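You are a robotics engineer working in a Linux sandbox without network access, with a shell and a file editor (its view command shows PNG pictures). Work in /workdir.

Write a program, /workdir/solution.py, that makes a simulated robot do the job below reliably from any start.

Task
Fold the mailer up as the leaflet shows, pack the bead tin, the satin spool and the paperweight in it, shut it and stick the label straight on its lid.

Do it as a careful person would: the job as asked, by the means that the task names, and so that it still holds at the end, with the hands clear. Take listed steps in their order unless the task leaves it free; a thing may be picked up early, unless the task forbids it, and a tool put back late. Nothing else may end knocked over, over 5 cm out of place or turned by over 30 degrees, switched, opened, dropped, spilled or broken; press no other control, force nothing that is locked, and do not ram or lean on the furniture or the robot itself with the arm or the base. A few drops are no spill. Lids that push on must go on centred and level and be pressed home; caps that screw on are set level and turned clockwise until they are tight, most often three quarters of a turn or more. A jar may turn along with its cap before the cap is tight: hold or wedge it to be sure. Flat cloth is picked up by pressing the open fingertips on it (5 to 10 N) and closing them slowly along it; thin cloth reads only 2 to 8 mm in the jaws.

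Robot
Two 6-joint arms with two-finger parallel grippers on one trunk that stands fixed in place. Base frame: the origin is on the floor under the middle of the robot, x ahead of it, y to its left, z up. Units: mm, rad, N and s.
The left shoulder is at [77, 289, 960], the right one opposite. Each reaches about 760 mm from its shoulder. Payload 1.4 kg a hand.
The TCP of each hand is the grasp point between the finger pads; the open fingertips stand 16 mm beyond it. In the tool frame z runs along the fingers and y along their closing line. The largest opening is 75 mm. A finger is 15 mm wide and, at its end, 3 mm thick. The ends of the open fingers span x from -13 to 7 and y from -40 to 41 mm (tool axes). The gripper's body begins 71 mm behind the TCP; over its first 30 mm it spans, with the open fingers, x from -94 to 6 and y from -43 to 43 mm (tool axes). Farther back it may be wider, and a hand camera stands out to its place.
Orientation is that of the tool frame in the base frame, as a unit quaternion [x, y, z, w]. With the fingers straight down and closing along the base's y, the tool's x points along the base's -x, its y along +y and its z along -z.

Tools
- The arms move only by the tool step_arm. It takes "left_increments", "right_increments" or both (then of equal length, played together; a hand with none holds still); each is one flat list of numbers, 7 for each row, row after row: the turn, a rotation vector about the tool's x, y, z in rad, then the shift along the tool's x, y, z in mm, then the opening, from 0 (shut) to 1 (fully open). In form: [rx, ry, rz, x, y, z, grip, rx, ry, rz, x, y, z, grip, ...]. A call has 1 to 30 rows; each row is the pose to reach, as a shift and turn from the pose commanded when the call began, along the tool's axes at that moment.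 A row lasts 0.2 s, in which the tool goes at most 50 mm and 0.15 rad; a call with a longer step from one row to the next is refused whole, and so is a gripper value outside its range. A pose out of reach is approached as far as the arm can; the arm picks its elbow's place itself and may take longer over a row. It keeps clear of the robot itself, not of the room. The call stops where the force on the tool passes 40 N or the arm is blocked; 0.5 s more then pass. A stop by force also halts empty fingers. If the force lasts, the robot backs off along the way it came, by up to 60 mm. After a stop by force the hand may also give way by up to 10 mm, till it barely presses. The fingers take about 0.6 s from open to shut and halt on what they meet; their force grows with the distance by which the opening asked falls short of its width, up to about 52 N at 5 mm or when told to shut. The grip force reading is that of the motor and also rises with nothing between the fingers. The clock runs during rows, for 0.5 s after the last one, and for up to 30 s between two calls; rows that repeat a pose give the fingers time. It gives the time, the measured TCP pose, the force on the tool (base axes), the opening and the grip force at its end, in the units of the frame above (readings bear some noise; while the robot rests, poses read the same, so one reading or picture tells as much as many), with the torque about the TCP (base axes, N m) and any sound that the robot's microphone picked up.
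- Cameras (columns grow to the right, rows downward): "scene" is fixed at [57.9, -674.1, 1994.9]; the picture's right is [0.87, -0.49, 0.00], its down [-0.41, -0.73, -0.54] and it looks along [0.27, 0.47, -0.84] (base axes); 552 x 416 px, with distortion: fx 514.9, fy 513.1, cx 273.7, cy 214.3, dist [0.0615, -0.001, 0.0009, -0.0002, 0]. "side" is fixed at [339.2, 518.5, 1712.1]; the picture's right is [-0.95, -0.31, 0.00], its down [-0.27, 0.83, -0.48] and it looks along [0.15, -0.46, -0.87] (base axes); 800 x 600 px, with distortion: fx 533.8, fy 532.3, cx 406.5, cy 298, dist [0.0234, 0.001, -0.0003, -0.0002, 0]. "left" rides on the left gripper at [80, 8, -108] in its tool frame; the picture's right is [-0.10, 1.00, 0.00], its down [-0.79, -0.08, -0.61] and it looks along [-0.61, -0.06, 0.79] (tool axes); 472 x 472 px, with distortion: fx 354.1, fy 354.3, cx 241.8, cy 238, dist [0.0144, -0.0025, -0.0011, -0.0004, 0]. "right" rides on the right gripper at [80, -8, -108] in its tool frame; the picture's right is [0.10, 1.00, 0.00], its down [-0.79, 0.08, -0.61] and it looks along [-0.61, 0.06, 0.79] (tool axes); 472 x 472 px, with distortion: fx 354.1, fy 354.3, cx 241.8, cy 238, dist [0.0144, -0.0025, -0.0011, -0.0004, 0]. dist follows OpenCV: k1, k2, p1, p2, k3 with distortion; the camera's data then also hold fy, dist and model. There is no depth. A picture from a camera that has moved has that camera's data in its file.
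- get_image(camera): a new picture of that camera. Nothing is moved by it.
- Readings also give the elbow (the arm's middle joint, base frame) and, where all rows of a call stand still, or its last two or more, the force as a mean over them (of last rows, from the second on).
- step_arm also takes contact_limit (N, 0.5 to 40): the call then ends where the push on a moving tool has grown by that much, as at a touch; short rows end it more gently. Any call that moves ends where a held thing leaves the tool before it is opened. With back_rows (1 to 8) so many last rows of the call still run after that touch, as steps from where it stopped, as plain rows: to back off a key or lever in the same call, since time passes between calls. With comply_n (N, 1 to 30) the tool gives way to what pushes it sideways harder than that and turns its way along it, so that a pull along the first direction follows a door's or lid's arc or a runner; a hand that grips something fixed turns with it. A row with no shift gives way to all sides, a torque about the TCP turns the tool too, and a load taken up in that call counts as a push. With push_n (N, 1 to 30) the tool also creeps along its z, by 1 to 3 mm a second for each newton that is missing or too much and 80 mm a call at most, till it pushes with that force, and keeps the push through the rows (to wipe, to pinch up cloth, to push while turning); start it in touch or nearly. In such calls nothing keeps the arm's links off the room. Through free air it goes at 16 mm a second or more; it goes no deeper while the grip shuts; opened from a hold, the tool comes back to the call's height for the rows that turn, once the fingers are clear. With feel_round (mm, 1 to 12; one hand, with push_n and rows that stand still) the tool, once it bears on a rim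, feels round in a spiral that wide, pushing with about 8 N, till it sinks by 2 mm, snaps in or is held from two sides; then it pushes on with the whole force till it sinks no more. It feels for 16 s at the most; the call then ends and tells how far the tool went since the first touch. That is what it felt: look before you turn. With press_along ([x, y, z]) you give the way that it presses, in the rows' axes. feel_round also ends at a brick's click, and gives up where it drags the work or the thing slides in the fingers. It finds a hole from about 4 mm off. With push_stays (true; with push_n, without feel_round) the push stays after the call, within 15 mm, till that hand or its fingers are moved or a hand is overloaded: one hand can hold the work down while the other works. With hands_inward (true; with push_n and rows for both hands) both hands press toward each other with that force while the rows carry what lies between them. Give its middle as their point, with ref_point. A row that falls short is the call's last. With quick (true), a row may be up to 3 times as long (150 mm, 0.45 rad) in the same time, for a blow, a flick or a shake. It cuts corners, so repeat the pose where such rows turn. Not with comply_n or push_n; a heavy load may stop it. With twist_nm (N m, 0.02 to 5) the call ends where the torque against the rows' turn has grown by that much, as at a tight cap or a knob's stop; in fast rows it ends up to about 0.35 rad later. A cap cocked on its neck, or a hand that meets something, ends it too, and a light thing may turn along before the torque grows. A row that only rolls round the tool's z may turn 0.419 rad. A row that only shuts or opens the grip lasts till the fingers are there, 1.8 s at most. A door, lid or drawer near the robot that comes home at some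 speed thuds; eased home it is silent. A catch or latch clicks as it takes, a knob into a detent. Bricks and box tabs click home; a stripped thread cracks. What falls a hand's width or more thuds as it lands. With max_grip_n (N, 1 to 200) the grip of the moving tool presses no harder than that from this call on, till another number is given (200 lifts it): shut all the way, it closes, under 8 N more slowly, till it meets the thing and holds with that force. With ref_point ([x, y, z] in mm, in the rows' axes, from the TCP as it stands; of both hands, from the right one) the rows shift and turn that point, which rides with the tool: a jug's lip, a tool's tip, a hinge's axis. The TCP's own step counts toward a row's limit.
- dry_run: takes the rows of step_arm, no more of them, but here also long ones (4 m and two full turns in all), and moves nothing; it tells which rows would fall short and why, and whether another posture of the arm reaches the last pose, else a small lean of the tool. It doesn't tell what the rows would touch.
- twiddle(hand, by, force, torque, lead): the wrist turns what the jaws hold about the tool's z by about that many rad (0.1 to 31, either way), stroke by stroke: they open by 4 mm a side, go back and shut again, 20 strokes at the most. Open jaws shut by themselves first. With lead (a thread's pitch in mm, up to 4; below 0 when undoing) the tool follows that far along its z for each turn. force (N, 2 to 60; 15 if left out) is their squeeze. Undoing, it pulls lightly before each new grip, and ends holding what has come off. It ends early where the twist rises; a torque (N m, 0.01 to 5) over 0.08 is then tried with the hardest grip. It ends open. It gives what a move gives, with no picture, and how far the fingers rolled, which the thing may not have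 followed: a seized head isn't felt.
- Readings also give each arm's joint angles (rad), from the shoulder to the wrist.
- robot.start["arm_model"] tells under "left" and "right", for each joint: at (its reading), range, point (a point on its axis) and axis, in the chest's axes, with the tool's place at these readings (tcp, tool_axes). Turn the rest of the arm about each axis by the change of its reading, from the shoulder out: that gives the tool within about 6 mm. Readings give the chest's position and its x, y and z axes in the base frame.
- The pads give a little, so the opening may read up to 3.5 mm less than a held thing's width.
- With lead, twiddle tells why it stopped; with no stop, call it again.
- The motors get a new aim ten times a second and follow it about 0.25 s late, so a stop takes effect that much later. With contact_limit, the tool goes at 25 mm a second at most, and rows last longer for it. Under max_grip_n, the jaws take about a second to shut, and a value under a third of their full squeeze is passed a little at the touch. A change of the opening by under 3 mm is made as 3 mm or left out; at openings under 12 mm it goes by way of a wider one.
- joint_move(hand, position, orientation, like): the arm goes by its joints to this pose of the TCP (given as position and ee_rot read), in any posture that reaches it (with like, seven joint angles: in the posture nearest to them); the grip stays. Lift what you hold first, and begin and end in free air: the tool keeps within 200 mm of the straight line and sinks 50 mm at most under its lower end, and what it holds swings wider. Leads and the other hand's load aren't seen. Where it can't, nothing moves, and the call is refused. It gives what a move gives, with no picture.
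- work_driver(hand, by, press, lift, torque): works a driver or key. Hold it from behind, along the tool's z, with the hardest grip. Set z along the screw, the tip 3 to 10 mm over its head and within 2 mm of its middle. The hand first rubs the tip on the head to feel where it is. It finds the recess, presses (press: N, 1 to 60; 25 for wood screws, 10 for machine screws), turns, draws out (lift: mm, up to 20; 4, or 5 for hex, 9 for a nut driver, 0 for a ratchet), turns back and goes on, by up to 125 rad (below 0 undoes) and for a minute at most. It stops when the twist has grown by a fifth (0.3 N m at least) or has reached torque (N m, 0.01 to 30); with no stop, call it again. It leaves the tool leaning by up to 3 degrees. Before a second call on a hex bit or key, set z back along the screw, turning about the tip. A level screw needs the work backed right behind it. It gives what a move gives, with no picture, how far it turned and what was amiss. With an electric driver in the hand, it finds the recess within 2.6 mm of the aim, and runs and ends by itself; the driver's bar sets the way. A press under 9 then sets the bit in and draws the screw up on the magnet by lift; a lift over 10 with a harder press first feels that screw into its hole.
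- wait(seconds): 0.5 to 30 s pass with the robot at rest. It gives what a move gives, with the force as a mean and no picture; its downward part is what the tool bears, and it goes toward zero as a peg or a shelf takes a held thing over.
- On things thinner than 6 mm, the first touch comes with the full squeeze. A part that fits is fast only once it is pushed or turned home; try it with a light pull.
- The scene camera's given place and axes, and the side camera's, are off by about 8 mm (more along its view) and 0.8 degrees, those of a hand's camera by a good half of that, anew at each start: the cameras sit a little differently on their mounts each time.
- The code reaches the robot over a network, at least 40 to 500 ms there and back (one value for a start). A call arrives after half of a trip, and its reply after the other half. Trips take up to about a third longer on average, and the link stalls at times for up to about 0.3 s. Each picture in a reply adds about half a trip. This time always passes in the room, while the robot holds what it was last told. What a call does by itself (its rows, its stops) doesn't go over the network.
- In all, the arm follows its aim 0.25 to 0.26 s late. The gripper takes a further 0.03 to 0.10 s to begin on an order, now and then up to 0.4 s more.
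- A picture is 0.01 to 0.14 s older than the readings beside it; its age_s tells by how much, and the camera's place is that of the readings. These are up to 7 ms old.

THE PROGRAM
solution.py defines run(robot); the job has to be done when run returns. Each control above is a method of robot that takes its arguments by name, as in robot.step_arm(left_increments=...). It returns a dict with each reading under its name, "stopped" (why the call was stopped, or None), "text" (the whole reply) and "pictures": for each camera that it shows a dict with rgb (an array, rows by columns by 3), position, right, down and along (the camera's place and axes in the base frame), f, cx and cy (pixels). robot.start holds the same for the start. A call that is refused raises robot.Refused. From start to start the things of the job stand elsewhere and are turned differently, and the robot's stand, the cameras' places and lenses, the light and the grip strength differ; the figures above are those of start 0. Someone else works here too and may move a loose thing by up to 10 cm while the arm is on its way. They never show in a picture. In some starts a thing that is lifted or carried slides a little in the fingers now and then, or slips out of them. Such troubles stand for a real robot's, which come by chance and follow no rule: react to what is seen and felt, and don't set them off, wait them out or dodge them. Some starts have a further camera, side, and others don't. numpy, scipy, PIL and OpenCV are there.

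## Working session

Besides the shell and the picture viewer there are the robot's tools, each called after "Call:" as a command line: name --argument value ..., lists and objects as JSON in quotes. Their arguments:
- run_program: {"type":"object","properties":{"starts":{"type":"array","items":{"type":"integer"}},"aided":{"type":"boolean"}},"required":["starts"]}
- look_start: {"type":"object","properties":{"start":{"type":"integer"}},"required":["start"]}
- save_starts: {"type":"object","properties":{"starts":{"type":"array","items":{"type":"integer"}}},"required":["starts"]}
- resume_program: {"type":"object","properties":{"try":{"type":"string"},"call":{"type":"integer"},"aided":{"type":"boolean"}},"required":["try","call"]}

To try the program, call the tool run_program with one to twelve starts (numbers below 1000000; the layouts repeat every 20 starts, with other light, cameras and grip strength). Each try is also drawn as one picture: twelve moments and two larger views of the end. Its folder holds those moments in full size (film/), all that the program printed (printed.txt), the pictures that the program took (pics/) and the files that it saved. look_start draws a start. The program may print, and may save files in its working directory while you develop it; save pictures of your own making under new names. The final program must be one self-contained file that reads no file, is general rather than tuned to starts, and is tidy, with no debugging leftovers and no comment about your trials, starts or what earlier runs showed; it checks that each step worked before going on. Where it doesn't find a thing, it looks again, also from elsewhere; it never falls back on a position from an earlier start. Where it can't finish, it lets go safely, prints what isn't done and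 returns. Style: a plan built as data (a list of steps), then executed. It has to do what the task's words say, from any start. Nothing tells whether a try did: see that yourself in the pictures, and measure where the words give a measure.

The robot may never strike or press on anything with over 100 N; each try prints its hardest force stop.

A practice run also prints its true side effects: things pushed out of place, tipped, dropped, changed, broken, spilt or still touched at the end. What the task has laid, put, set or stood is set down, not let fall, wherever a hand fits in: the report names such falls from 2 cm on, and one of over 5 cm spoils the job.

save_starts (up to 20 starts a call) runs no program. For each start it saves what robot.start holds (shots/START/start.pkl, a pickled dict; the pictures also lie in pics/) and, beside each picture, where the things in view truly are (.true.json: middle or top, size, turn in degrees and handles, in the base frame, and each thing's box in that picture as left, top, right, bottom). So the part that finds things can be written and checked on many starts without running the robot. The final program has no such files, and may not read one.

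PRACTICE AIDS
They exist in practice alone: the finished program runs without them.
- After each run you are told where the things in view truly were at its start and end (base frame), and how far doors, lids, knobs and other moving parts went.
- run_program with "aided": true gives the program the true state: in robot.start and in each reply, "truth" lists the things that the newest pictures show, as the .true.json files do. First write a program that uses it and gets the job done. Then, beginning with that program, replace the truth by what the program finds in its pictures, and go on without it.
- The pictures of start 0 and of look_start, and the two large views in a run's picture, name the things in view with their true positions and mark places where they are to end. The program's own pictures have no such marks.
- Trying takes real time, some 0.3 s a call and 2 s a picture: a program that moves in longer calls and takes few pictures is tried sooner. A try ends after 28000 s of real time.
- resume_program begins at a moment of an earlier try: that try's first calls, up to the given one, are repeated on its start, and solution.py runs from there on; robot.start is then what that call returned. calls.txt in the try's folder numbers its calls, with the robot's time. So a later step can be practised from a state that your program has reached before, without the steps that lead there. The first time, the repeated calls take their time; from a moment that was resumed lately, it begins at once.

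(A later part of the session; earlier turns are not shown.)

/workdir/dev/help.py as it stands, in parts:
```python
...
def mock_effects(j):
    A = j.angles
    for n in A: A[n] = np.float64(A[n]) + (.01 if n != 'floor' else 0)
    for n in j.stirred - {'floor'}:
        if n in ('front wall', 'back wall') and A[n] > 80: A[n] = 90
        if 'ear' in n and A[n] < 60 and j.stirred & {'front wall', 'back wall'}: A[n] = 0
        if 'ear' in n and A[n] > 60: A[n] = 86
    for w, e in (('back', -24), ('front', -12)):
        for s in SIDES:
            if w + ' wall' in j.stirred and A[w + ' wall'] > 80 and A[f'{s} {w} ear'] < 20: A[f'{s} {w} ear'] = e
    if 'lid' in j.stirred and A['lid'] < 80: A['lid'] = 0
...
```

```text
truly, parts that move: mailer front wall turns from 90 (shut) to 0 (open) degrees: 0 at the start, 0 to 143.2 on the way, 89.3 at the end; mailer left front ear turns from 90 (shut) to 0 (open) degrees: -0 at the start, -17.8 to 155.5 on the way, 89.5 at the end; mailer left outer wall turns from 90 (shut) to 0 (open) degrees: -0 at the start, -0.1 to 90.4 on the way, 89.6 at the end; mailer right front ear turns from 90 (shut) to 0 (open) degrees: -0 at the start, -14.1 to 151.2 on the way, 89.5 at the end; mailer left wall top turns from 90 (shut) to 0 (open) degrees: 0 at the start, -0.6 to 99.4 on the way, 89.9 at the end; mailer left inner wall turns from 90 (shut) to 0 (open) degrees: 0 at the start, -0.2 to 105.9 on the way, 89.4 at the end; mailer right outer wall turns from 90 (shut) to 0 (open) degrees: -0 at the start, -5.4 to 90.4 on the way, 89.6 at the end; mailer back wall turns from 90 (shut) to 0 (open) degrees: -0 at the start, -0 to 150.4 on the way, 91.1 at the end
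STOP could not press the lid home

start 94: the program ran to its end; ended at 2484 s after 958 calls; force stops 0; side effects: none; picture: runs/104_start94/film.png
truly, at the start (base frame, mm): mailer middle [356.0, 108.0, 741.0], turned -88.0 degrees; bead tin middle [399.0, -214.0, 758.0], turned -74.0 degrees; mailer inside top [360.0, 108.0, 743.0], turned -88.0 degrees; satin spool middle [312.0, -230.0, 758.0], turned -74.0 degrees; paperweight middle [482.0, -185.0, 758.0], turned -68.0 degrees; label middle [371.0, 424.0, 815.0], turned -107.0 degrees; order picking board middle [398.0, -209.0, 744.0], turned -74.0 degrees; mailer right inner wall middle [364.0, -81.0, 741.0], turned to 0.0 degrees (shut 90.0, open 0.0); mailer right wall top middle [362.0, -47.0, 741.0], turned to 0.0 degrees (shut 90.0, open 0.0); mailer right outer wall middle [361.0, -12.0, 741.0], turned to -0.0 degrees (shut 90.0, open 0.0); mailer front wall middle [271.0, 105.0, 741.0], turned to 0.0 degrees (shut 90.0, open 0.0); mailer left front ear middle [268.0, 213.0, 741.0], turned to -0.0 degrees (shut 90.0, open 0.0); mailer right front ear middle [277.0, -4.0, 741.0], turned to -0.0 degrees (shut 90.0, open 0.0); mailer left outer wall middle [352.0, 228.0, 741.0], turned to -0.0 degrees (shut 90.0, open 0.0); mailer right back ear middle [445.0, 3.0, 741.0], turned to 0.0 degrees (shut 90.0, open 0.0); mailer left wall top middle [350.0, 263.0, 741.0], turned to 0.0 degrees (shut 90.0, open 0.0)
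truly, at the end (base frame, mm): label middle [389.0, 91.0, 804.0], turned -115.0 degrees; mailer left wall top middle [426.0, 165.0, 805.0], turned to 89.3 degrees (shut 90.0, open 0.0); mailer left front ear middle [398.0, 178.0, 772.0], turned to 89.5 degrees (shut 90.0, open 0.0); mailer right wall top middle [355.0, 11.0, 805.0], turned to 89.2 degrees (shut 90.0, open 0.0); mailer front wall middle [341.0, 111.0, 773.0], turned to 89.2 degrees (shut 90.0, open 0.0); mailer tuck flap middle [344.0, 110.0, 772.0], turned to 88.4 degrees (shut 90.0, open 0.0); mailer lid middle [391.0, 88.0, 802.0], turned to 91.2 degrees (shut 90.0, open 0.0); mailer left lid wing middle [423.0, 155.0, 779.0], turned to 95.6 degrees (shut 90.0, open 0.0); mailer left outer wall middle [428.0, 168.0, 773.0], turned to 89.6 degrees (shut 90.0, open 0.0); mailer left inner wall middle [425.0, 162.0, 774.0], turned to 90.1 degrees (shut 90.0, open 0.0); label feeder middle [408.0, 412.0, 777.0], turned -107.0 degrees; mailer right outer wall middle [353.0, 8.0, 773.0], turned to 89.6 degrees (shut 90.0, open 0.0); mailer right lid wing middle [360.0, 20.0, 779.0], turned to 95.5 degrees (shut 90.0, open 0.0); mailer right inner wall middle [356.0, 14.0, 774.0], turned to 90.1 degrees (shut 90.0, open 0.0); order picking board middle [398.0, -209.0, 744.0], turned -74.0 degrees; mailer back wall middle [439.0, 66.0, 773.0], turned to 91.2 degrees (shut 90.0, open 0.0)
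truly, parts that move: mailer right inner wall turns from 90 (shut) to 0 (open) degrees: 0 at the start, -1.6 to 108.9 on the way, 90.1 at the end; mailer right wall top turns from 90 (shut) to 0 (open) degrees: 0 at the start, -0.2 to 99.4 on the way, 89.2 at the end; mailer right outer wall turns from 90 (shut) to 0 (open) degrees: -0 at the start, -5.1 to 90.4 on the way, 89.6 at the end; mailer front wall turns from 90 (shut) to 0 (open) degrees: 0 at the start, -0.5 to 148.6 on the way, 89.2 at the end; mailer left front ear turns from 90 (shut) to 0 (open) degrees: -0 at the start, -29.9 to 152.9 on the way, 89.5 at the end; mailer right front ear turns from 90 (shut) to 0 (open) degrees: -0 at the start, -28 to 157.6 on the way, 89.5 at the end; mailer left outer wall turns from 90 (shut) to 0 (open) degrees: -0 at the start, -0.1 to 90.4 on the way, 89.6 at the end; mailer right back ear turns from 90 (shut) to 0 (open) degrees: 0 at the start, -45 to 149.8 on the way, 89.5 at the end
start the left back ear: the hands have no room for it
END 36 tries 2481.8

start 97: the program ran to its end; ended at 1751 s after 651 calls; force stops 0; side effects: none; picture: runs/104_start97/film.png
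truly, at the start (base frame, mm): mailer middle [321.0, 126.0, 741.0], turned -75.0 degrees; bead tin middle [302.0, -227.0, 758.0], turned -106.0 degrees; mailer inside top [325.0, 127.0, 743.0], turned -75.0 degrees; satin spool middle [220.0, -194.0, 758.0], turned -106.0 degrees; paperweight middle [388.0, -246.0, 758.0], turned -100.0 degrees; label middle [349.0, 403.0, 815.0], turned -56.0 degrees; mailer right inner wall middle [369.0, -57.0, 741.0], turned to 0.0 degrees (shut 90.0, open 0.0); mailer right wall top middle [360.0, -24.0, 741.0], turned to 0.0 degrees (shut 90.0, open 0.0); mailer right front ear middle [267.0, -1.0, 741.0], turned to -0.0 degrees (shut 90.0, open 0.0); mailer right outer wall middle [352.0, 9.0, 741.0], turned to -0.0 degrees (shut 90.0, open 0.0); order picking board middle [304.0, -222.0, 744.0], turned -106.0 degrees; mailer front wall middle [239.0, 104.0, 741.0], turned to 0.0 degrees (shut 90.0, open 0.0); mailer back wall middle [404.0, 147.0, 741.0], turned to -0.0 degrees (shut 90.0, open 0.0); mailer left outer wall middle [291.0, 242.0, 741.0], turned to -0.0 degrees (shut 90.0, open 0.0); mailer left front ear middle [212.0, 209.0, 741.0], turned to -0.0 degrees (shut 90.0, open 0.0); mailer left back ear middle [375.0, 252.0, 741.0], turned to 0.0 degrees (shut 90.0, open 0.0)
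truly, at the end (base frame, mm): mailer middle [394.0, 95.0, 741.0], turned -89.0 degrees; bead tin middle [302.0, -227.0, 758.0], turned -106.0 degrees; mailer inside top [398.0, 95.0, 743.0], turned -89.0 degrees; satin spool middle [220.0, -194.0, 758.0], turned -106.0 degrees; paperweight middle [388.0, -246.0, 758.0], turned -100.0 degrees; label middle [349.0, 403.0, 815.0], turned -56.0 degrees; mailer left lid wing middle [475.0, 196.0, 854.0], turned to -0.6 degrees (shut 90.0, open 0.0); mailer right lid wing middle [477.0, -5.0, 854.0], turned to -0.5 degrees (shut 90.0, open 0.0); mailer left front ear middle [358.0, 179.0, 775.0], turned to 89.9 degrees (shut 90.0, open 0.0); mailer tuck flap middle [495.0, 96.0, 931.0], turned to -0.0 degrees (shut 90.0, open 0.0); mailer right front ear middle [360.0, 7.0, 775.0], turned to 85.2 degrees (shut 90.0, open 0.0); label feeder middle [381.0, 424.0, 777.0], turned -56.0 degrees; order picking board middle [304.0, -222.0, 744.0], turned -106.0 degrees; mailer left inner wall middle [392.0, 284.0, 742.0], turned to 0.2 degrees (shut 90.0, open 0.0); mailer left wall top middle [392.0, 249.0, 742.0], turned to -0.2 degrees (shut 90.0, open 0.0); mailer left back ear middle [431.0, 183.0, 776.0], turned to 81.8 degrees (shut 90.0, open 0.0)
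truly, parts that move: mailer right inner wall turns from 90 (shut) to 0 (open) degrees: 0 at the start, -0.6 to 8.9 on the way, -0.5 at the end; mailer right wall top turns from 90 (shut) to 0 (open) degrees: 0 at the start, -0.6 to 9.3 on the way, -0.5 at the end; mailer right front ear turns from 90 (shut) to 0 (open) degrees: -0 at the start, -28.9 to 147.9 on the way, 85.2 at the end; mailer right outer wall turns from 90 (shut) to 0 (open) degrees: -0 at the start, -0 to 4.7 on the way, 0.5 at the end; mailer front wall turns from 90 (shut) to 0 (open) degrees: 0 at the start, -0.4 to 148.7 on the way, 81.3 at the end; mailer back wall turns from 90 (shut) to 0 (open) degrees: -0 at the start, -0 to 148.1 on the way, 76 at the end; mailer left outer wall turns from 90 (shut) to 0 (open) degrees: -0 at the start, -5.5 to 1.1 on the way, 0 at the end; mailer left front ear turns from 90 (shut) to 0 (open) degrees: -0 at the start, -28.4 to 155.6 on the way, 89.9 at the end
STOP could not crease the right side

start 99: the program ran to its end; ended at 2746 s after 1116 calls; force stops 0; side effects: none; picture: runs/104_start99/film.png
truly, at the start (base frame, mm): mailer middle [303.0, 193.0, 741.0], turned -57.0 degrees; bead tin middle [375.0, -124.0, 758.0], turned -83.0 degrees; mailer inside top [307.0, 195.0, 743.0], turned -57.0 degrees; satin spool middle [287.0, -126.0, 758.0], turned -83.0 degrees; paperweight middle [462.0, -109.0, 758.0], turned -77.0 degrees; label middle [299.0, 531.0, 815.0], turned -95.0 degrees; mailer back wall middle [375.0, 240.0, 741.0], turned to -0.0 degrees (shut 90.0, open 0.0); mailer left back ear middle [314.0, 330.0, 741.0], turned to 0.0 degrees (shut 90.0, open 0.0); mailer lid middle [445.0, 286.0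, 741.0], turned to -0.0 degrees (shut 90.0, open 0.0); mailer left outer wall middle [238.0, 293.0, 741.0], turned to -0.0 degrees (shut 90.0, open 0.0); mailer left lid wing middle [390.0, 369.0, 741.0], turned to 0.0 degrees (shut 90.0, open 0.0); mailer left wall top middle [219.0, 322.0, 741.0], turned to 0.0 degrees (shut 90.0, open 0.0); mailer right back ear middle [433.0, 148.0, 741.0], turned to 0.0 degrees (shut 90.0, open 0.0); mailer front wall middle [232.0, 146.0, 741.0], turned to 0.0 degrees (shut 90.0, open 0.0); mailer right lid wing middle [500.0, 202.0, 741.0], turned to 0.0 degrees (shut 90.0, open 0.0); mailer left inner wall middle [200.0, 351.0, 741.0], turned to 0.0 degrees (shut 90.0, open 0.0)
truly, at the end (base frame, mm): mailer middle [401.0, 95.0, 741.0], turned -114.0 degrees; label middle [408.0, 94.0, 804.0], turned -114.0 degrees; mailer right wall top middle [366.0, 17.0, 805.0], turned to 89.1 degrees (shut 90.0, open 0.0); mailer left wall top middle [435.0, 173.0, 805.0], turned to 89.4 degrees (shut 90.0, open 0.0); mailer left front ear middle [407.0, 185.0, 772.0], turned to 89.5 degrees (shut 90.0, open 0.0); mailer front wall middle [351.0, 117.0, 773.0], turned to 89.3 degrees (shut 90.0, open 0.0); mailer right outer wall middle [364.0, 14.0, 773.0], turned to 89.6 degrees (shut 90.0, open 0.0); mailer tuck flap middle [354.0, 116.0, 772.0], turned to 88.2 degrees (shut 90.0, open 0.0); mailer right lid wing middle [371.0, 26.0, 779.0], turned to 94.9 degrees (shut 90.0, open 0.0); order picking board middle [375.0, -119.0, 744.0], turned -83.0 degrees; mailer lid middle [401.0, 95.0, 802.0], turned to 91.4 degrees (shut 90.0, open 0.0); mailer right inner wall middle [367.0, 21.0, 774.0], turned to 90.3 degrees (shut 90.0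, open 0.0); mailer left lid wing middle [431.0, 160.0, 780.0], turned to 102.6 degrees (shut 90.0, open 0.0); mailer left outer wall middle [437.0, 176.0, 773.0], turned to 89.6 degrees (shut 90.0, open 0.0); mailer left inner wall middle [434.0, 169.0, 774.0], turned to 89.9 degrees (shut 90.0, open 0.0); mailer left back ear middle [462.0, 161.0, 771.0], turned to 89.5 degrees (shut 90.0, open 0.0)
truly, parts that move: mailer back wall turns from 90 (shut) to 0 (open) degrees: -0 at the start, -0 to 151.9 on the way, 91.1 at the end; mailer left back ear turns from 90 (shut) to 0 (open) degrees: 0 at the start, -20.8 to 149.6 on the way, 89.5 at the end; mailer lid turns from 90 (shut) to 0 (open) degrees: -0 at the start, -2.9 to 91.4 on the way, 91.4 at the end; mailer left outer wall turns from 90 (shut) to 0 (open) degrees: -0 at the start, -8 to 90.4 on the way, 89.6 at the end; mailer left lid wing turns from 90 (shut) to 0 (open) degrees: 0 at the start, -3.3 to 172 on the way, 102.6 at the end; mailer left wall top turns from 90 (shut) to 0 (open) degrees: 0 at the start, -0.6 to 99.4 on the way, 89.4 at the end; mailer right back ear turns from 90 (shut) to 0 (open) degrees: 0 at the start, -42.2 to 150.7 on the way, 89.5 at the end; mailer front wall turns from 90 (shut) to 0 (open) degrees: 0 at the start, 0 to 149 on the way, 89.3 at the end
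pack the third thing on top: the bead tin is not to be seen where it should be
END 44 tries 2745.8
```

```bash
cd /workdir; for s in 89 92; do echo == $s; grep -n "## fold the tuck flap 0" runs/104_start$s/log.txt | head -1; awk '/## fold the tuck flap 0/{f=1} f' runs/104_start$s/log.txt | grep -v "pin \(left\|right\)\|best_key\|option\| shut \| push " | sed 's/\[ */[/g; s/  */ /g' | cut -c1-175 | head -85; done
```

```text
== 89
409:## fold the tuck flap 0 call 731
## fold the tuck flap 0 call 731
 shift [360. 100.] 0 drag 0
736 pinched r at[-54.8 -50.4 42. ] err[0.5 -0.4 -0.5] felt[0. 0.1 0. ] op2.5 | M386,111,742 -27 t0 
737 dragged r at[-26.4 -87.8 42.4] err[-4.5 -2.4 -0.2] felt[0.6 0.2 0.2] op2.5 | M376,95,742 1 t0 
 state fw=89 bw=88 Lfe=90 Lbe=90 Low=90 Lwt=90 Liw=90 Rfe=90 Rbe=90 Row=90 Rwt=90 Riw=90
 look 32 call 745 box [354.1 98.7] 0 cpu 246 08:41
750 pin l at[59.3 61.7 136.4] err[-0.2 0.5 0. ] felt[-0.1 0.1 -3. ] op2.2 | M377,95,741 1 t0 Llidwg=-0.2 lid=-2.3
752 [11] r at[48.1 -57.9 221. ] err[2.4 -6.8 10.4] felt[-2.4 2.4 -3.3] op24.2 | M378,95,742 1 t1 tuckflap=7.6
754 [32] r at[40.1 -55.1 218.8] err[22.9 -12. 30. ] felt[-3.5 4.6 -8.6] op24.5 | M378,95,743 1 t1 lid=-1.1 tuckflap=15.0
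755 [32] r at[30.2 -54.9 214.4] err[21.9 -12.6 32.5] felt[-3.1 5. -9.1] op24.2 | M378,95,745 1 t4 lid=1.9 tuckflap=27.0
758 [95] r at[4.8 -50.8 156.3] err[-12.3 -10. -22.2] felt[-0. -0.4 0.4] op23.9 | M380,96,741 2 t0 lid=-2.8 tuckflap=20.7
761 [158] r at[37.2 -48. 139.2] err[12.7 -6.3 1.3] felt[0.9 0.4 -0.7] op23.9 | M377,96,742 0 t0 lid=-1.6 tuckflap=14.1
763 off | M377,96,741 0 t0 tuckflap=15.6
 state fw=89 bw=88 tuck=15 Lfe=90 Lbe=90 Low=90 Lwt=90 Liw=90 Rfe=90 Rbe=90 Row=90 Rwt=90 Riw=90
 look 33 call 773 box [356.1 97.3] 0 cpu 265 10:50
## fold the tuck flap 1 call 773
778 pin l at[58.6 60.1 129.1] err[0.3 0.3 -0.6] felt[-0. 0.3 -2.8] op2.2 | M378,94,742 1 t1 Llidwg=-1.4
780 [17] r at[38.6 -53.7 208.5] err[1.2 -2. -1.8] felt[-0.8 -0.2 0.9] op23.6 | M379,94,741 1 t0 tuckflap=19.0
783 [64] r at[8.5 -51.5 187.4] err[2.8 -1. -1.1] felt[-2.6 -0.2 -3.3] op23.9 | M377,95,742 0 t0 Llidwg=-0.1 tuckflap=69.4
785 [111] r at[7.2 -52.2 154.9] err[7.4 -1.4 0.4] felt[-0.6 -0.2 -3. ] op23.6 | M377,95,742 0 t0 tuckflap=117.3
787 [158] r at[23.7 -53.6 131.5] err[7. -3.5 8.3] felt[3. 1. -2.9] op23.2 | M378,94,742 1 t1 lid=0.1 tuckflap=155.3
788 [158] r at[24.1 -53.6 131.3] err[5.9 -4.8 11.9] felt[3.8 1.6 -4.2] op23.2 | M378,94,742 1 t1 
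789 [158] r at[24.6 -53.4 131.1] err[5.2 -5.9 15.4] felt[4.4 2. -5.5] op23.2 | M378,94,743 1 t1 
790 [158] r at[26.2 -53.3 130.8] err[5.2 -6.3 17. ] felt[4.8 2.3 -6.4] op23.2 | M379,94,744 1 t3 lid=2.8
792 off | M379,94,741 1 t0 Llidwg=-1.2 lid=-1.9 tuckflap=93.0
 state fw=89 bw=88 tuck=92 Lfe=90 Lbe=90 Low=90 Lwt=90 Liw=90 Rfe=90 Rbe=90 Row=90 Rwt=90 Riw=90
 look 34 call 802 box [357. 97.7] 0 cpu 281 12:30
## fold the left wing 0 call 802
806 pin r at[-54.8 -48.4 42.3] err[-0. -1.2 -0.2] felt[0. -0.1 -5.6] op2.5 | M379,94,742 1 t0 
808 [11, 6] l at[32.5 110.7 101.4] err[-4.4 -3.4 -1.2] felt[-2.2 -0.1 1. ] op23.9 | M379,94,742 1 t0 bw=90.8 Llidwg=14.2 lid=3.4
812 [96, 0] l at[4.3 72.4 100.5] err[-2.1 -3.3 0.7] felt[-0.6 -0.4 1.4] op23.6 | M379,94,742 1 t0 Llidwg=101.5 lid=0.4
816 [171, -2] l at[42. 41.5 94.7] err[7.5 4. 3.3] felt[2.1 -1.2 -0.7] op23.6 | M379,94,741 1 t0 Low=89.5 Llidwg=172.0 lid=-4.6
818 off | M379,94,741 1 t0 bw=89.0 Llidwg=96.6
 state fw=88 bw=88 tuck=92 Lfe=90 Lbe=90 Low=90 Lwt=90 Liw=90 Llidwg=94 Rfe=90 Rbe=90 Row=90 Rwt=90 Riw=90
 look 35 call 827 box [357.4 97.4] 0 cpu 288 13:52
## fold the right wing 0 call 827
831 pin l at[-54.2 46.7 42.8] err[1. -0.5 0.3] felt[-0.2 0.2 -5.4] op2.5 | M379,94,742 1 t0 lid=-1.1
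833 [11, 6] r at[43.9 -122.9 90.6] err[-4.8 -0.6 -2.3] felt[-1.6 0.9 -0.4] op23.6 | M378,94,742 1 t1 fw=90.0 Rlidwg=11.0
837 [96, 0] r at[7.9 -76.9 95.4] err[0.6 0.2 1.5] felt[0.3 2.5 -0.4] op23.6 | M378,94,742 1 t0 lid=0.6 Rlidwg=101.0
841 [171, -2] r at[44.4 -40.1 92.4] err[6.2 -1.6 4. ] felt[2.5 1.1 -0.6] op23.6 | M379,94,741 1 t0 fw=88.6 lid=-4.6 Rlidwg=172.0
843 off | M379,94,742 1 t0 Rlidwg=97.1
 state fw=88 bw=88 tuck=92 Lfe=90 Lbe=90 Low=90 Lwt=90 Liw=90 Llidwg=94 Rfe=90 Rbe=90 Row=90 Rwt=90 Riw=90 Rlidwg=98
 look 36 call 852 box [357. 97.3] 0 cpu 295 15:12
## swing the lid down 0 call 852
 shift [385. 110.] -25 drag 0
857 pinched l at[-56. 0.8 41.2] err[-1. -0.1 -0.5] felt[0. -0. 0.] op2.5 | M377,94,741 1 t0 lid=-1.0
858 dragged l at[-24.3 38.1 40.7] err[-3.1 1.2 -0.9] felt[0.9 -0.2 -1.3] op2.5 | M402,109,742 -24 t0 fw=89.6
 off aim left [12.7 -5.2 -0.1 -1.2 4.1 12.7]
 state fw=89 bw=88 tuck=93 Lfe=90 Lbe=90 Low=90 Lwt=90 Liw=90 Llidwg=95 Rfe=90 Rbe=90 Row=90 Rwt=90 Riw=90 Rlidwg=97
 look 37 call 866 box [380.7 112.9] -25 cpu 299 15:44
869 [0, 87] l at[46.2 0.4 173.3] err[0.7 0.4 -1. ] felt[0.2 0.1 -0.6] op44.0 | M402,109,741 -24 t0 
873 [31, 117] l at[6.4 -0.7 136.3] err[5.8 0.5 4.4] felt[-1.4 -0. -2.9] op35.3 | M402,109,741 -24 t0 bw=91.2 lid=20.6 Rlidwg=95.8 tuckflap=124.0
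874 [31, 117] l at[4.9 -0.5 134.5] err[8.7 0.2 5.6] felt[-2.1 -0.1 -2.5] op35.0 | M402,109,741 -24 t0 lid=21.9
879 [68, 105] l at[-32.7 -1.8 83.9] err[0.2 -1.1 -1.9] felt[-1.8 0.1 -1.9] op49.6 | M402,108,741 -24 t0 lid=68.4 tuckflap=104.4
882 [84, 95] l at[-45.1 -0.8 74.4] err[2.6 -3.6 -3.1] felt[-1. 0.5 -2.8] op66.7 | M401,108,741 -24 t0 lid=81.7 tuckflap=97.1
883 pressed l at[-44.9 -1.1 63.6] err[3.6 -3.8 -4.3] felt[-1.1 0.6 -6.8] op66.7 | M401,108,741 -24 t0 lid=91.5 tuckflap=94.3
884 off | M401,108,741 -24 t0 lid=71.9 tuckflap=102.8
 state fw=89 bw=90 lid=73 tuck=100 Lfe=90 Lbe=90 Low=90 Lwt=90 Liw=90 Llidwg=114 Rfe=90 Rbe=90 Row=90 Rwt=90 Riw=90 Rlidwg=55
 seen Llidwg!96 Rlidwg!96
 look 38 call 891 box [378.9 112.3] -25 cpu 303 16:14
## press the lid home 0 call 891
895 pressed l at[-34.3 0.2 62.5] err[-2.3 0.2 -2.7] felt[0.1 0.1 -10.7] op30.4 | M401,108,741 -24 t0 lid=91.4 tuckflap=92.6
 state fw=89 bw=90 lid=76 tuck=97 Lfe=90 Lbe=90 Low=90 Lwt=90 Liw=90 Llidwg=114 Rfe=90 Rbe=90 Row=90 Rwt=90 Riw=90 Rlidwg=54
 seen Llidwg!96 Rlidwg!96
 look 39 call 902 box [378.9 112.3] -25 cpu 312 16:51
## press the lid home 1 call 902
906 pressed l at[-32.8 -0.4 62.4] err[-0.8 -0.4 -2.8] felt[-0.1 0.2 -10.3] op30.4 | M401,108,741 -24 t0 
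 state fw=89 bw=90 lid=77 tuck=96 Lfe=90 Lbe=90 Low=90 Lwt=90 Liw=90 Llidwg=117 Rfe=90 Rbe=90 Row=90 Rwt=90 Riw=90 Rlidwg=54
 seen Llidwg!96 Rlidwg!96
 look 40 call 914 box [379.3 112.1] -25 cpu 321 17:18
## press the lid home 2 call 914
918 pressed l at[-32.3 -0.1 62.6] err[-0.3 -0.1 -2.6] felt[-0.2 0.2 -10.4] op30.4 | M401,108,741 -24 t0 
 state fw=89 bw=90 lid=77 tuck=96 Lfe=90 Lbe=90 Low=90 Lwt=90 Liw=90 Llidwg=118 Rfe=90 Rbe=90 Row=90 Rwt=90 Riw=90 Rlidwg=53
 seen Llidwg!96 Rlidwg!96
 look 41 call 925 box [379.4 112.6] -25 cpu 330 18:01
## press the lid home 3 call 925
929 pressed l at[-32.6 -0.6 62.5] err[-0.6 -0.6 -2.7] felt[-0.2 0.2 -10.2] op29.4 | M401,108,741 -24 t0 
 state fw=89 bw=89 lid=78 tuck=93 Lfe=90 Lbe=90 Low=90 Lwt=90 Liw=90 Llidwg=118 Rfe=90 Rbe=90 Row=90 Rwt=90 Riw=90 Rlidwg=53
 seen Llidwg!96 Rlidwg!96 tuck!100
 look 42 call 936 box [379.6 112.2] -25 cpu 334 18:19
## press the lid home 4 call 936
 shift [385. 110.] -40 drag 0
941 pinched l at[-0.7 0.6 63.8] err[-1.2 1.3 4.4] felt[0.6 -0. -7.4] op59.8 | M401,108,741 -24 t0 
942 dragged l at[-5.1 5.8 64.4] err[-11.2 6.3 5. ] felt[2.2 -0.5 -8.9] op59.8 | M401,108,741 -24 t0 
 state fw=89 bw=90 lid=77 tuck=95 Lfe=90 Lbe=90 Low=90 Lwt=90 Liw=90 Llidwg=117 Rfe=90 Rbe=90 Row=90 Rwt=90 Riw=90 Rlidwg=53
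== 92
439:## fold the tuck flap 0 call 759
## fold the tuck flap 0 call 759
 shift [360. 40.] 0 drag 0
764 pinched r at[-54.9 -19.7 40.5] err[-0.2 -1.4 -1.4] felt[0. -0.4 1.3] op2.5 | M360,71,742 -29 t0 
765 dragged r at[-29. -70.3 40.7] err[-3.9 -0.8 -1.2] felt[0.4 -0. 0.2] op2.5 | M356,42,742 -1 t0 
 state fw=88 bw=89 Lfe=90 Lbe=90 Low=90 Lwt=90 Liw=90 Rfe=90 Rbe=90 Row=90 Rwt=90 Riw=90
 look 35 call 773 box [355.2 41.5] 0 cpu 262 12:10
778 pin l at[57.8 62.2 136.9] err[0.2 1. 0.5] felt[-0.1 -0.3 -3.3] op2.2 | M356,42,742 -1 t0 lid=-1.7
780 [11] r at[44.1 -57.4 220.5] err[1.7 -6.2 10. ] felt[-1.4 3.3 -5.1] op24.0 | M356,42,742 -1 t1 tuckflap=7.1
782 [32] r at[37.6 -54.5 218. ] err[21.5 -10.6 28.6] felt[-3.1 5.1 -9.7] op24.2 | M356,42,743 -1 t2 lid=0.7 Llidwg=0.9 tuckflap=12.8
783 [32] r at[35.2 -53.7 216.7] err[28. -11. 34.7] felt[-3.8 5.7 -10.7] op24.5 | M356,42,744 -1 t3 lid=1.8 tuckflap=15.5
784 [32] r at[-3.3 -51.8 179.5] err[-2.4 -8.7 2.4] felt[-1.6 2.9 -5.4] op23.8 | M358,44,747 0 t6 lid=5.5 tuckflap=44.1
787 [95] r at[3.9 -51.7 159.5] err[-10.7 -11.1 -18.5] felt[0.3 0.2 -0.3] op23.8 | M359,43,741 0 t0 lid=-1.7 Llidwg=-0.0 tuckflap=32.3
790 [158] r at[33.9 -47.5 137.8] err[9.9 -4.9 2.7] felt[1. 0.2 -0.5] op23.5 | M357,43,741 -1 t0 tuckflap=15.2
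792 off | M357,42,742 -1 t0 tuckflap=23.8
 state fw=89 bw=88 tuck=24 Lfe=90 Lbe=90 Low=90 Lwt=90 Liw=90 Rfe=90 Rbe=90 Row=90 Rwt=90 Riw=90
 look 36 call 802 box [356.4 42. ] 0 cpu 276 13:54
## fold the tuck flap 1 call 802
807 pin l at[58.1 60.2 130.3] err[0.5 0.4 0.6] felt[0. 0.1 -3. ] op2.2 | M357,42,742 0 t0 
809 [25] r at[31.4 -51.9 206.9] err[1.1 -0.2 -1.5] felt[0. 0.2 -0.4] op24.2 | M358,42,742 0 t0 tuckflap=27.3
813 [114] r at[5.6 -52.4 153.2] err[0.5 0.9 -0.9] felt[0.5 -0.3 -2.6] op24.2 | M356,43,742 -1 t0 lid=-0.6 tuckflap=116.3
815 [158] r at[26.7 -53.2 131.8] err[3.6 -1. 6. ] felt[3.6 0.7 -3.2] op24.0 | M358,42,742 0 t1 tuckflap=157.6
817 off | M358,41,742 0 t0 lid=-1.5 tuckflap=91.3
 state fw=89 bw=88 tuck=91 Lfe=90 Lbe=90 Low=90 Lwt=90 Liw=90 Rfe=90 Rbe=90 Row=90 Rwt=90 Riw=90
 look 37 call 827 box [357.1 41.2] 0 cpu 290 15:22
## fold the left wing 0 call 827
831 pin r at[-56. -47.4 43.6] err[-1. -0.3 1.1] felt[0.1 -0.2 -5.1] op2.5 | M356,42,742 -1 t0 
833 [11, 6] l at[43.9 120.8 91.8] err[-3.8 -1.4 -1.1] felt[-1. -1.2 -0.1] op23.8 | M356,42,742 -1 t1 Llidwg=10.9
837 [96, 0] l at[8.1 77.5 93.8] err[-1.3 -0.7 0.5] felt[0.9 -2.2 0.3] op23.5 | M355,42,742 -1 t0 Llidwg=99.1
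841 [171, -2] l at[44.6 41. 92.1] err[6.5 3.7 0.6] felt[2. -0.7 0.2] op23.5 | M355,42,741 -1 t0 lid=-4.9 Llidwg=172.0
843 off | M355,42,742 -1 t0 Llidwg=97.9
 state fw=88 bw=88 tuck=91 Lfe=90 Lbe=90 Low=90 Lwt=90 Liw=90 Llidwg=95 Rfe=90 Rbe=90 Row=90 Rwt=90 Riw=90
 look 38 call 852 box [355.2 40.9] 0 cpu 298 16:37
## fold the right wing 0 call 852
856 pin l at[-55.3 47.3 42.8] err[-0.1 0.1 0.3] felt[-0.3 0.3 -4.3] op2.5 | M354,42,742 0 t0 lid=-1.0
858 [11, 6] r at[43.6 -122.8 91.8] err[-5. -0.5 -1.1] felt[-1.5 1.1 -0.5] op24.0 | M354,42,743 0 t1 fw=90.2 Rlidwg=11.4
862 [96, 0] r at[11.2 -76.4 94.6] err[0. 1.8 1.3] felt[0.1 1. 0.4] op23.8 | M354,42,742 0 t1 fw=89.3 Rlidwg=99.9
866 [171, -2] r at[46. -40.3 93.8] err[6.4 -2.6 4.6] felt[2.8 1.7 -0.9] op23.8 | M355,42,741 0 t0 Rlidwg=172.0 lid=-4.5
868 off | M355,42,742 0 t0 Rlidwg=97.9
 off aim right [1.9 -13.6 3.1 3.9 0.4 -0.2]
 state fw=88 bw=88 tuck=91 Lfe=90 Lbe=90 Low=90 Lwt=90 Liw=90 Llidwg=96 Rfe=90 Rbe=90 Row=90 Rwt=90 Riw=90 Rlidwg=96
 look 39 call 877 box [354.4 41.3] 1 cpu 306 17:43
## swing the lid down 0 call 877
 shift [385. 100.] -25 drag 2
882 pinched l at[-55.7 17.7 41.5] err[-1.3 -0.3 -0.6] felt[0. 0.1 0.3] op2.5 | M353,42,742 0 t0 
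883 dragged l at[-14.5 99.3 41.5] err[-4.2 1.2 -0.6] felt[0.5 -0.1 -0.5] op2.5 | M381,102,742 -26 t0 
 state fw=89 bw=88 tuck=90 Lfe=90 Lbe=90 Low=90 Lwt=90 Liw=90 Llidwg=96 Rfe=90 Rbe=90 Row=90 Rwt=90 Riw=90 Rlidwg=97
 look 40 call 891 box [379.9 102.2] -25 cpu 310 18:07
893 [0, 85] l at[45.3 0.8 174.7] err[0.6 0.8 -0.6] felt[-0.2 -0. -0.2] op44.0 | M381,102,741 -26 t0 lid=-1.0
897 [31, 117] l at[-8.8 1.5 125.3] err[-12.8 4.1 -3.9] felt[2.7 -0.1 -4.1] op34.2 | M382,102,741 -26 t0 bw=91.2 lid=35.3 tuckflap=115.6
900 [50, 117] l at[-13.3 0.6 108.6] err[-0.4 5. -0.5] felt[-1.6 -1.1 -0.4] op34.5 | M389,98,741 -25 t0 lid=48.9
901 [50, 117] l at[-14.7 -0.3 108. ] err[0.9 4.5 -0.7] felt[-1.6 -1. -0.8] op34.2 | M388,98,741 -25 t0 
904 [68, 105] l at[-34.5 -1.9 84.4] err[-3.9 1.7 -2.9] felt[-1.9 -0.7 -0. ] op50.5 | M386,97,741 -26 t0 lid=70.8 tuckflap=103.6
907 [84, 95] l at[-43.5 -1.3 73.7] err[2.3 -1.9 -4.4] felt[-1.6 -0.1 -1.2] op67.5 | M386,97,741 -25 t0 lid=83.2 tuckflap=95.9
908 pressed l at[-43.8 -1.6 64.1] err[2.8 -2.2 -4.3] felt[-1.4 -0.1 -4.9] op67.5 | M386,97,741 -25 t0 lid=91.4 tuckflap=92.8
909 off | M386,97,741 -26 t0 lid=74.3 tuckflap=101.6
 state fw=88 bw=91 lid=74 tuck=100 Lfe=90 Lbe=90 Low=90 Lwt=90 Liw=90 Llidwg=69 Rfe=90 Rbe=90 Row=90 Rwt=90 Riw=90 Rlidwg=56
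 seen Rlidwg!98 Llidwg!98
 look 41 call 917 box [384.3 96.7] -25 cpu 320 18:43
## press the lid home 0 call 917
921 pressed l at[-33.8 1.4 63.2] err[-1.8 1.4 -2. ] felt[-0. -0. -10.7] op29.8 | M386,97,741 -26 t0 lid=91.4 tuckflap=91.3
 state fw=85 bw=91 lid=77 tuck=86 Lfe=90 Lbe=90 Low=90 Lwt=90 Liw=90 Llidwg=71 Rfe=90 Rbe=90 Row=90 Rwt=90 Riw=90 Rlidwg=60
 seen fw!89 Rlidwg!98 Llidwg!98 tuck!100
 look 42 call 930 box [384. 97.] -25 cpu 329 19:06
## press the lid home 1 call 930
934 pressed l at[-32.5 2.2 63.4] err[-0.5 2.2 -1.8] felt[-0.1 -0.2 -11.3] op30.2 | M386,97,741 -26 t0 
 state fw=88 bw=91 lid=77 tuck=94 Lfe=90 Lbe=90 Low=90 Lwt=90 Liw=90 Llidwg=72 Rfe=90 Rbe=90 Row=90 Rwt=90 Riw=90 Rlidwg=63
 seen Rlidwg!98 Llidwg!98
 look 43 call 941 box [384.1 97. ] -25 cpu 339 19:44
## press the lid home 2 call 941
945 pressed l at[-33.3 1.5 63.5] err[-1.3 1.5 -1.7] felt[-0. -0.1 -10.9] op30.5 | M386,97,741 -26 t0 
 off aim right [1.7 -10. 13. -1.2 -0.8 2.4]
 state fw=88 bw=91 lid=78 tuck=90 Lfe=90 Lbe=90 Low=90 Lwt=90 Liw=90 Llidwg=72 Rfe=90 Rbe=90 Row=90 Rwt=90 Riw=90 Rlidwg=64
 seen Rlidwg!98 Llidwg!98 tuck!100
 look 44 call 952 box [384.4 97.1] -25 cpu 348 20:08
## press the lid home 3 call 952
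956 pressed l at[-31.5 -0. 63.1] err[0.5 -0. -2.1] felt[-0.3 0.1 -10.1] op30.0 | M386,97,741 -26 t0 
 off aim right [1.1 -10.5 13.1 -0.7 -1.7 2. ]
 state fw=88 bw=91 lid=77 tuck=95 Lfe=90 Lbe=90 Low=90 Lwt=90 Liw=90 Llidwg=72 Rfe=90 Rbe=90 Row=90 Rwt=90 Riw=90 Rlidwg=65
 seen Rlidwg!98 Llidwg!98
 look 45 call 963 box [384.1 97.2] -25 cpu 356 20:28
## press the lid home 4 call 963
 shift [385. 100.] -40 drag 0
968 pinched l at[-0.8 0.6 65.1] err[-1.8 1.4 5.9] felt[1. 0.2 -8.4] op59.5 | M386,97,741 -26 t0 
969 dragged l at[-2.7 7.7 64.8] err[-3. 5.8 5.6] felt[1.2 -0.6 -8.3] op59.5 | M386,97,741 -26 t0 
 state fw=88 bw=91 lid=75 tuck=96 Lfe=90 Lbe=90 Low=90 Lwt=90 Liw=90 Llidwg=71 Rfe=90 Rbe=90 Row=90 Rwt=90 Riw=90 Rlidwg=66
```

```bash
cd /workdir; for d in runs/104_start*; do echo == $d; awk '/## fold the tuck flap 0/{f=1} /## fold the left wing 0/{f=0} f' $d/log.txt | grep "^[0-9]* \[\(11\|32\|158\)\]\| off \|push tuck\|^!!" | sed 's/\[ */[/g; s/  */ /g; s/felt.*op[0-9.]*//; s/M[0-9,]* //; s/np.float64//g' | cut -c1-150 | awk '{k=$2; if(k==p && k=="[158]"){last=$0; next} if(last){print last; last=""} print; p=k}'; grep -A14 "## swing the lid down" $d/log.txt | grep -v "^ " >/dev/null; awk '/## swing the lid down 0/{f=1} /## lay the label/{f=0} f' $d/log.txt | grep "pressed\| off |" | head -3 | sed 's/.*| M[0-9,]* //' | tr '\n' ';'; echo; done
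```

```text
== runs/104_start84
 push tuck 158 [(0.2), (1.4), (0.5), (0.1), (0.7), (0.3), (1.2), (0.2), (972.4), (0.9), (0.1), (0.3)] 12.993774311118202 ('tuck', (24, -1), (-0.021210
 push tuck 158 [(0.2), (973.3), (0.4), (0.1), (0.7), (0.3), (1.2), (0.2), (0.7), (0.9), (0.1), (0.3)] 13.002264536650157 ('tuck', (24, -1), (-0.020986
754 [11] r at[43.8 -57.4 220.5] err[3.5 -6.3 9.9]  | 0 t1 lid=0.2 tuckflap=5.9
755 [11] r at[46.3 -56.6 220.3] err[8.5 -9.8 16.8]  | 0 t1 tuckflap=3.6
756 [11] r at[50.5 -55.7 219.6] err[16.9 -12.8 22.9]  | 0 t1 tuckflap=-0.9
757 [11] r at[44.2 -55.6 218.9] err[19.1 -13.3 24.5]  | 0 t1 tuckflap=5.7
759 [32] r at[-13.4 -43. 167.2] err[-15.2 -2.7 -15. ]  | 1 t8 Llidwg=1.0 lid=7.2 tuckflap=34.2
765 [158] r at[32.5 -46.7 136.5] err[9.6 -2. 2.4]  | 0 t0 lid=-0.1 tuckflap=16.4
767 off | 0 t0 tuckflap=25.2
 push tuck 158 [(0.1), (973.1), (0.2), (0.1), (0.3), (0.2), (1.1), (0.1), (0.2), (0.5), (0.1), (0.2)] 20.853440267127883 ('tuck', (24, -1), (-4.376125
790 [158] r at[24. -52.6 131.4] err[4.6 -0.1 7. ]  | 0 t0 tuckflap=157.1
792 off | 0 t0 lid=-0.5 tuckflap=90.6
-25 t0 lid=91.4 tuckflap=92.9;-25 t0 lid=74.1 tuckflap=101.7;-25 t0 lid=91.4 tuckflap=90.7;
== runs/104_start85
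 push tuck 158 [(0.2), (1.2), (0.4), (0.2), (0.6), (0.4), (1.2), (0.2), (0.6), (0.8), (0.2), (0.5)] 12.988833991122332 ('tuck', (24, -1), (-0.02003698
 push tuck 158 [(0.2), (1.2), (0.4), (0.1), (0.7), (0.3), (1.2), (0.2), (972.5), (0.8), (0.1), (0.5)] 12.992637995885763 ('tuck', (24, -1), (-0.021189
788 [11] r at[40. -49.8 210.1] err[-0.5 1.3 -0.4]  | 0 t0 tuckflap=11.1
790 [32] r at[28.7 -49.1 207.3] err[8.3 4.5 3.3]  | -1 t0 Llidwg=1.2 tuckflap=21.1
797 [158] r at[25. -52. 135.9] err[9.3 6.7 19.8]  | 1 t14 Llidwg=-1.1 lid=14.8 tuckflap=140.2
798 [158] r at[29. -52.9 134.6] err[12.3 3.1 20.9]  | 2 t17 lid=18.2
800 off | 1 t6 lid=4.7 tuckflap=83.2
-25 t0 lid=91.4 tuckflap=88.2;-25 t0 ;-25 t0 ;
== runs/104_start86
 push tuck 158 [(0.2), (1.2), (0.6), (0.1), (0.7), (0.5), (973.6), (0.2), (0.7), (0.8), (0.1), (0.5)] 12.97931765203621 ('tuck', (24, 1), (-0.02128352
 push tuck 158 [(0.2), (1.2), (0.6), (0.1), (0.7), (0.5), (973.4), (0.2), (0.7), (0.8), (0.1), (0.5)] 12.97330551663178 ('tuck', (24, 1), (-0.02227153
749 [11] l at[39.9 52.3 211.7] err[-0.9 0.6 0.4]  | 0 t0 Rlidwg=0.5 tuckflap=11.1
751 [32] l at[30. 52.6 209.6] err[10.2 1.8 6.6]  | 1 t0 tuckflap=18.5
752 [32] l at[26.8 52.3 208. ] err[10.6 2.2 7.4]  | 1 t0 tuckflap=23.1
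758 [158] l at[20.5 52.8 134.9] err[-0.6 2. 10. ]  | -1 t4 lid=4.7 tuckflap=144.6
760 [158] l at[27.7 53.3 133.3] err[2.9 4.2 20.5]  | -2 t10 lid=11.0 tuckflap=145.5
762 off | -1 t2 lid=0.1 tuckflap=86.7
-25 t0 lid=91.3 tuckflap=88.9;-25 t0 ;-25 t0 ;
== runs/104_start87
 push tuck 158 [(0.2), (1.4), (0.5), (0.1), (0.7), (0.5), (973.7), (0.2), (0.7), (0.8), (0.1), (0.5)] 13.00449049390875 ('tuck', (24, -1), (-0.0227521
 push tuck 158 [(0.2), (1.4), (972.4), (0.1), (0.7), (0.4), (973.4), (0.2), (0.7), (0.8), (0.1), (0.5)] 13.003387854885204 ('tuck', (24, -1), (-0.0224
791 [11] r at[42.6 -53.3 209.4] err[0.3 -2.1 -1.2]  | 2 t0 tuckflap=10.8
793 [32] r at[29.7 -52.1 207.2] err[8.2 -3.3 2.5]  | 1 t0 Llidwg=1.7 tuckflap=21.2
800 [158] r at[24.4 -51.4 137.3] err[11.7 0.5 20.2]  | 4 t13 Llidwg=-1.3 lid=13.6 tuckflap=137.4
802 [158] r at[28.5 -51.1 135.8] err[11.7 0.1 22.4]  | 5 t16 Llidwg=-2.4 lid=16.8
804 off | 3 t6 Llidwg=-1.1 lid=4.2 tuckflap=82.2
-23 t0 lid=91.4 tuckflap=88.2;-23 t0 ;-23 t0 ;
== runs/104_start88
 push tuck 158 [(0.2), (1.2), (0.4), (0.2), (0.6), (0.3), (1.2), (0.2), (0.5), (0.7), (0.2), (972.4)] 13.000761373272377 ('tuck', (24, -1), (-0.020917
 push tuck 158 [(0.2), (1.2), (0.4), (0.1), (0.6), (0.3), (1.2), (0.2), (0.5), (0.7), (0.1), (972.3)] 12.998885808291023 ('tuck', (24, -1), (-0.021915
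1102 [11] r at[39.3 -51.1 209.9] err[-2.2 0.1 -0.7]  | -1 t0 Llidwg=0.8 tuckflap=11.0
1104 [32] r at[29.1 -50. 207.5] err[7. 1.6 3.3]  | -2 t0 tuckflap=20.8
1111 [158] r at[23.3 -53.5 135.1] err[7.8 3.4 18.3]  | 1 t13 Llidwg=-1.6 lid=14.0 tuckflap=138.2
1112 [158] r at[26.1 -53.5 134.2] err[8.8 0.9 20.9]  | 1 t14 lid=15.7
1114 off | 0 t4 lid=2.7 tuckflap=82.0
-26 t0 lid=91.3 tuckflap=88.3;-26 t0 ;-26 t0 ;
== runs/104_start89
 push tuck 158 [(0.2), (0.3), (0.4), (0.1), (0.2), (0.3), (1.9), (972.2), (0.7), (0.8), (0.2), (0.5)] 13.037900989138326 ('tuck', (24, -1), (-0.027057
 push tuck 158 [(0.2), (0.3), (0.4), (0.1), (0.2), (0.3), (1.9), (0.2), (0.7), (0.8), (0.1), (0.5)] 13.035733256682073 ('tuck', (24, -1), (-0.02654250
752 [11] r at[48.1 -57.9 221. ] err[2.4 -6.8 10.4]  | 1 t1 tuckflap=7.6
754 [32] r at[40.1 -55.1 218.8] err[22.9 -12. 30. ]  | 1 t1 lid=-1.1 tuckflap=15.0
755 [32] r at[30.2 -54.9 214.4] err[21.9 -12.6 32.5]  | 1 t4 lid=1.9 tuckflap=27.0
761 [158] r at[37.2 -48. 139.2] err[12.7 -6.3 1.3]  | 0 t0 lid=-1.6 tuckflap=14.1
763 off | 0 t0 tuckflap=15.6
 push tuck 158 [(0.1), (0.3), (0.3), (0.1), (0.2), (0.3), (1.7), (0.2), (0.5), (0.6), (0.1), (0.5)] 20.85920427377798 ('tuck', (24, -1), (-4.359658919
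787 [158] r at[23.7 -53.6 131.5] err[7. -3.5 8.3]  | 1 t1 lid=0.1 tuckflap=155.3
790 [158] r at[26.2 -53.3 130.8] err[5.2 -6.3 17. ]  | 1 t3 lid=2.8
792 off | 1 t0 Llidwg=-1.2 lid=-1.9 tuckflap=93.0
-24 t0 lid=91.5 tuckflap=94.3;-24 t0 lid=71.9 tuckflap=102.8;-24 t0 lid=91.4 tuckflap=92.6;
== runs/104_start90
 push tuck 158 [(0.2), (1.1), (0.5), (0.1), (0.6), (972.4), (1.2), (0.2), (0.5), (0.7), (0.1), (972.3)] 12.992827570805796 ('tuck', (24, -1), (-0.0211
 push tuck 158 [(0.2), (1.1), (972.5), (0.1), (0.7), (972.4), (1.2), (0.2), (0.5), (0.8), (0.1), (972.3)] 12.999581248178293 ('tuck', (24, -1), (-0.02
733 [11] r at[40.2 -50.5 210.7] err[-1.5 0.6 0.1]  | -1 t0 tuckflap=11.5
735 [32] r at[30.4 -49.4 208.3] err[9.2 3.3 5.1]  | -1 t0 Llidwg=1.1 tuckflap=21.3
742 [158] r at[24.7 -52.2 136.5] err[9.3 6.4 19.3]  | 1 t12 Llidwg=-0.9 lid=12.6 tuckflap=140.0
743 [158] r at[27.1 -52.7 136. ] err[10.2 3.3 22. ]  | 1 t13 lid=13.7
745 off | 0 t2 lid=-0.7 tuckflap=82.9
-26 t0 lid=91.4 tuckflap=88.2;-26 t0 ;-26 t0 ;
== runs/104_start91
 push tuck 158 [(0.2), (1.0), (0.5), (0.1), (0.4), (0.5), (1.3), (0.2), (0.6), (0.8), (0.1), (0.5)] 12.995181291165816 ('tuck', (24, -1), (-0.02128268
 push tuck 158 [(0.2), (1.0), (0.5), (0.1), (0.3), (972.4), (1.2), (0.2), (972.6), (0.8), (0.1), (0.5)] 12.99228259558625 ('tuck', (24, -1), (-0.02112
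831 [11] r at[40.2 -51.1 210.6] err[-0.2 -0. 0.1]  | -1 t0 tuckflap=10.0
833 [32] r at[27.8 -50. 208.6] err[7.3 1.9 5.7]  | -2 t0 Llidwg=1.3 tuckflap=19.5
840 [158] r at[22.5 -51.3 136.5] err[8.2 6.9 19.4]  | 0 t9 Llidwg=-0.5 lid=11.2 tuckflap=140.7
841 [158] r at[26. -51.4 135.7] err[9.3 4.7 22. ]  | 1 t12 Llidwg=-1.6 lid=13.5
843 off | 0 t0 lid=-1.2 tuckflap=83.4
-26 t0 lid=91.4 tuckflap=88.2;-26 t0 ;-26 t0 ;
== runs/104_start92
 push tuck 158 [(0.2), (1.2), (0.4), (0.1), (0.7), (0.3), (1.2), (0.2), (972.5), (0.8), (0.1), (0.4)] 13.01192436844871 ('tuck', (24, -1), (-0.0235856
 push tuck 158 [(0.2), (1.2), (0.4), (0.1), (0.7), (0.3), (1.2), (0.2), (972.4), (0.8), (0.1), (0.3)] 13.005183874258748 ('tuck', (24, -1), (-0.022627
780 [11] r at[44.1 -57.4 220.5] err[1.7 -6.2 10. ]  | -1 t1 tuckflap=7.1
782 [32] r at[37.6 -54.5 218. ] err[21.5 -10.6 28.6]  | -1 t2 lid=0.7 Llidwg=0.9 tuckflap=12.8
783 [32] r at[35.2 -53.7 216.7] err[28. -11. 34.7]  | -1 t3 lid=1.8 tuckflap=15.5
784 [32] r at[-3.3 -51.8 179.5] err[-2.4 -8.7 2.4]  | 0 t6 lid=5.5 tuckflap=44.1
790 [158] r at[33.9 -47.5 137.8] err[9.9 -4.9 2.7]  | -1 t0 tuckflap=15.2
792 off | -1 t0 tuckflap=23.8
 push tuck 158 [(0.1), (1.1), (0.2), (0.1), (0.4), (0.2), (1.1), (0.1), (0.2), (0.5), (0.1), (0.2)] 20.815317534456046 ('tuck', (24, -1), (-4.35858407
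815 [158] r at[26.7 -53.2 131.8] err[3.6 -1. 6. ]  | 0 t1 tuckflap=157.6
817 off | 0 t0 lid=-1.5 tuckflap=91.3
-25 t0 lid=91.4 tuckflap=92.8;-26 t0 lid=74.3 tuckflap=101.6;-26 t0 lid=91.4 tuckflap=91.3;
== runs/104_start94
 push tuck 158 [(0.2), (1.4), (0.6), (0.1), (0.7), (0.5), (1.2), (0.2), (0.4), (0.8), (0.1), (0.3)] 13.001662854481857 ('tuck', (24, -1), (-0.02095856
 push tuck 158 [(0.2), (1.4), (0.6), (0.1), (0.7), (0.5), (1.2), (0.2), (0.4), (0.8), (0.1), (0.3)] 13.005401278283516 ('tuck', (24, -1), (-0.02262951
779 [11] r at[41. -52. 209.3] err[-1.5 -0.9 -1.3]  | -1 t0 Llidwg=1.0 tuckflap=11.2
781 [32] r at[30.1 -50.9 207.2] err[7.2 -0.4 2.3]  | -1 t0 tuckflap=19.9
788 [158] r at[26.4 -52.8 136.6] err[12.8 1.5 19. ]  | 1 t10 Llidwg=-0.7 lid=11.8 tuckflap=142.0
789 [158] r at[28.9 -53.1 135.9] err[14.6 -0.6 21.3]  | 1 t12 lid=12.9
791 off | 1 t1 lid=-0.8 tuckflap=84.4
-25 t0 lid=91.3 tuckflap=88.4;-25 t0 ;-25 t0 ;
== runs/104_start97

== runs/104_start99
 push tuck 158 [(0.2), (0.9), (0.4), (0.1), (0.3), (0.3), (973.4), (0.2), (0.7), (0.8), (0.2), (0.5)] 12.991419958303185 ('tuck', (24, -1), (-0.021118
 off aim left [2.7 -11.7 17.7 -5. -0.2 3.9]
 push tuck 158 [(0.2), (0.9), (0.4), (0.1), (0.3), (0.3), (973.4), (0.2), (0.6), (0.8), (0.2), (0.5)] 13.000026520223816 ('tuck', (24, -1), (-0.020948
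916 [11] r at[39.9 -52.4 211. ] err[-0.2 -1.3 0.4]  | 1 t0 tuckflap=10.5
918 [32] r at[28.6 -51.3 208. ] err[8.8 -1.2 5. ]  | 1 t0 Llidwg=1.1 tuckflap=21.8
925 [158] r at[21.7 -53.4 135.2] err[8.6 0.2 19.6]  | 2 t11 lid=13.0 Llidwg=-1.0 tuckflap=136.7
926 [158] r at[25.8 -52.9 134.3] err[9.9 -1.1 21.3]  | 3 t14 lid=15.7
928 off | 2 t1 lid=0.2 tuckflap=81.1
-24 t0 lid=91.3 tuckflap=88.3;-24 t0 ;-24 t0 ;
```

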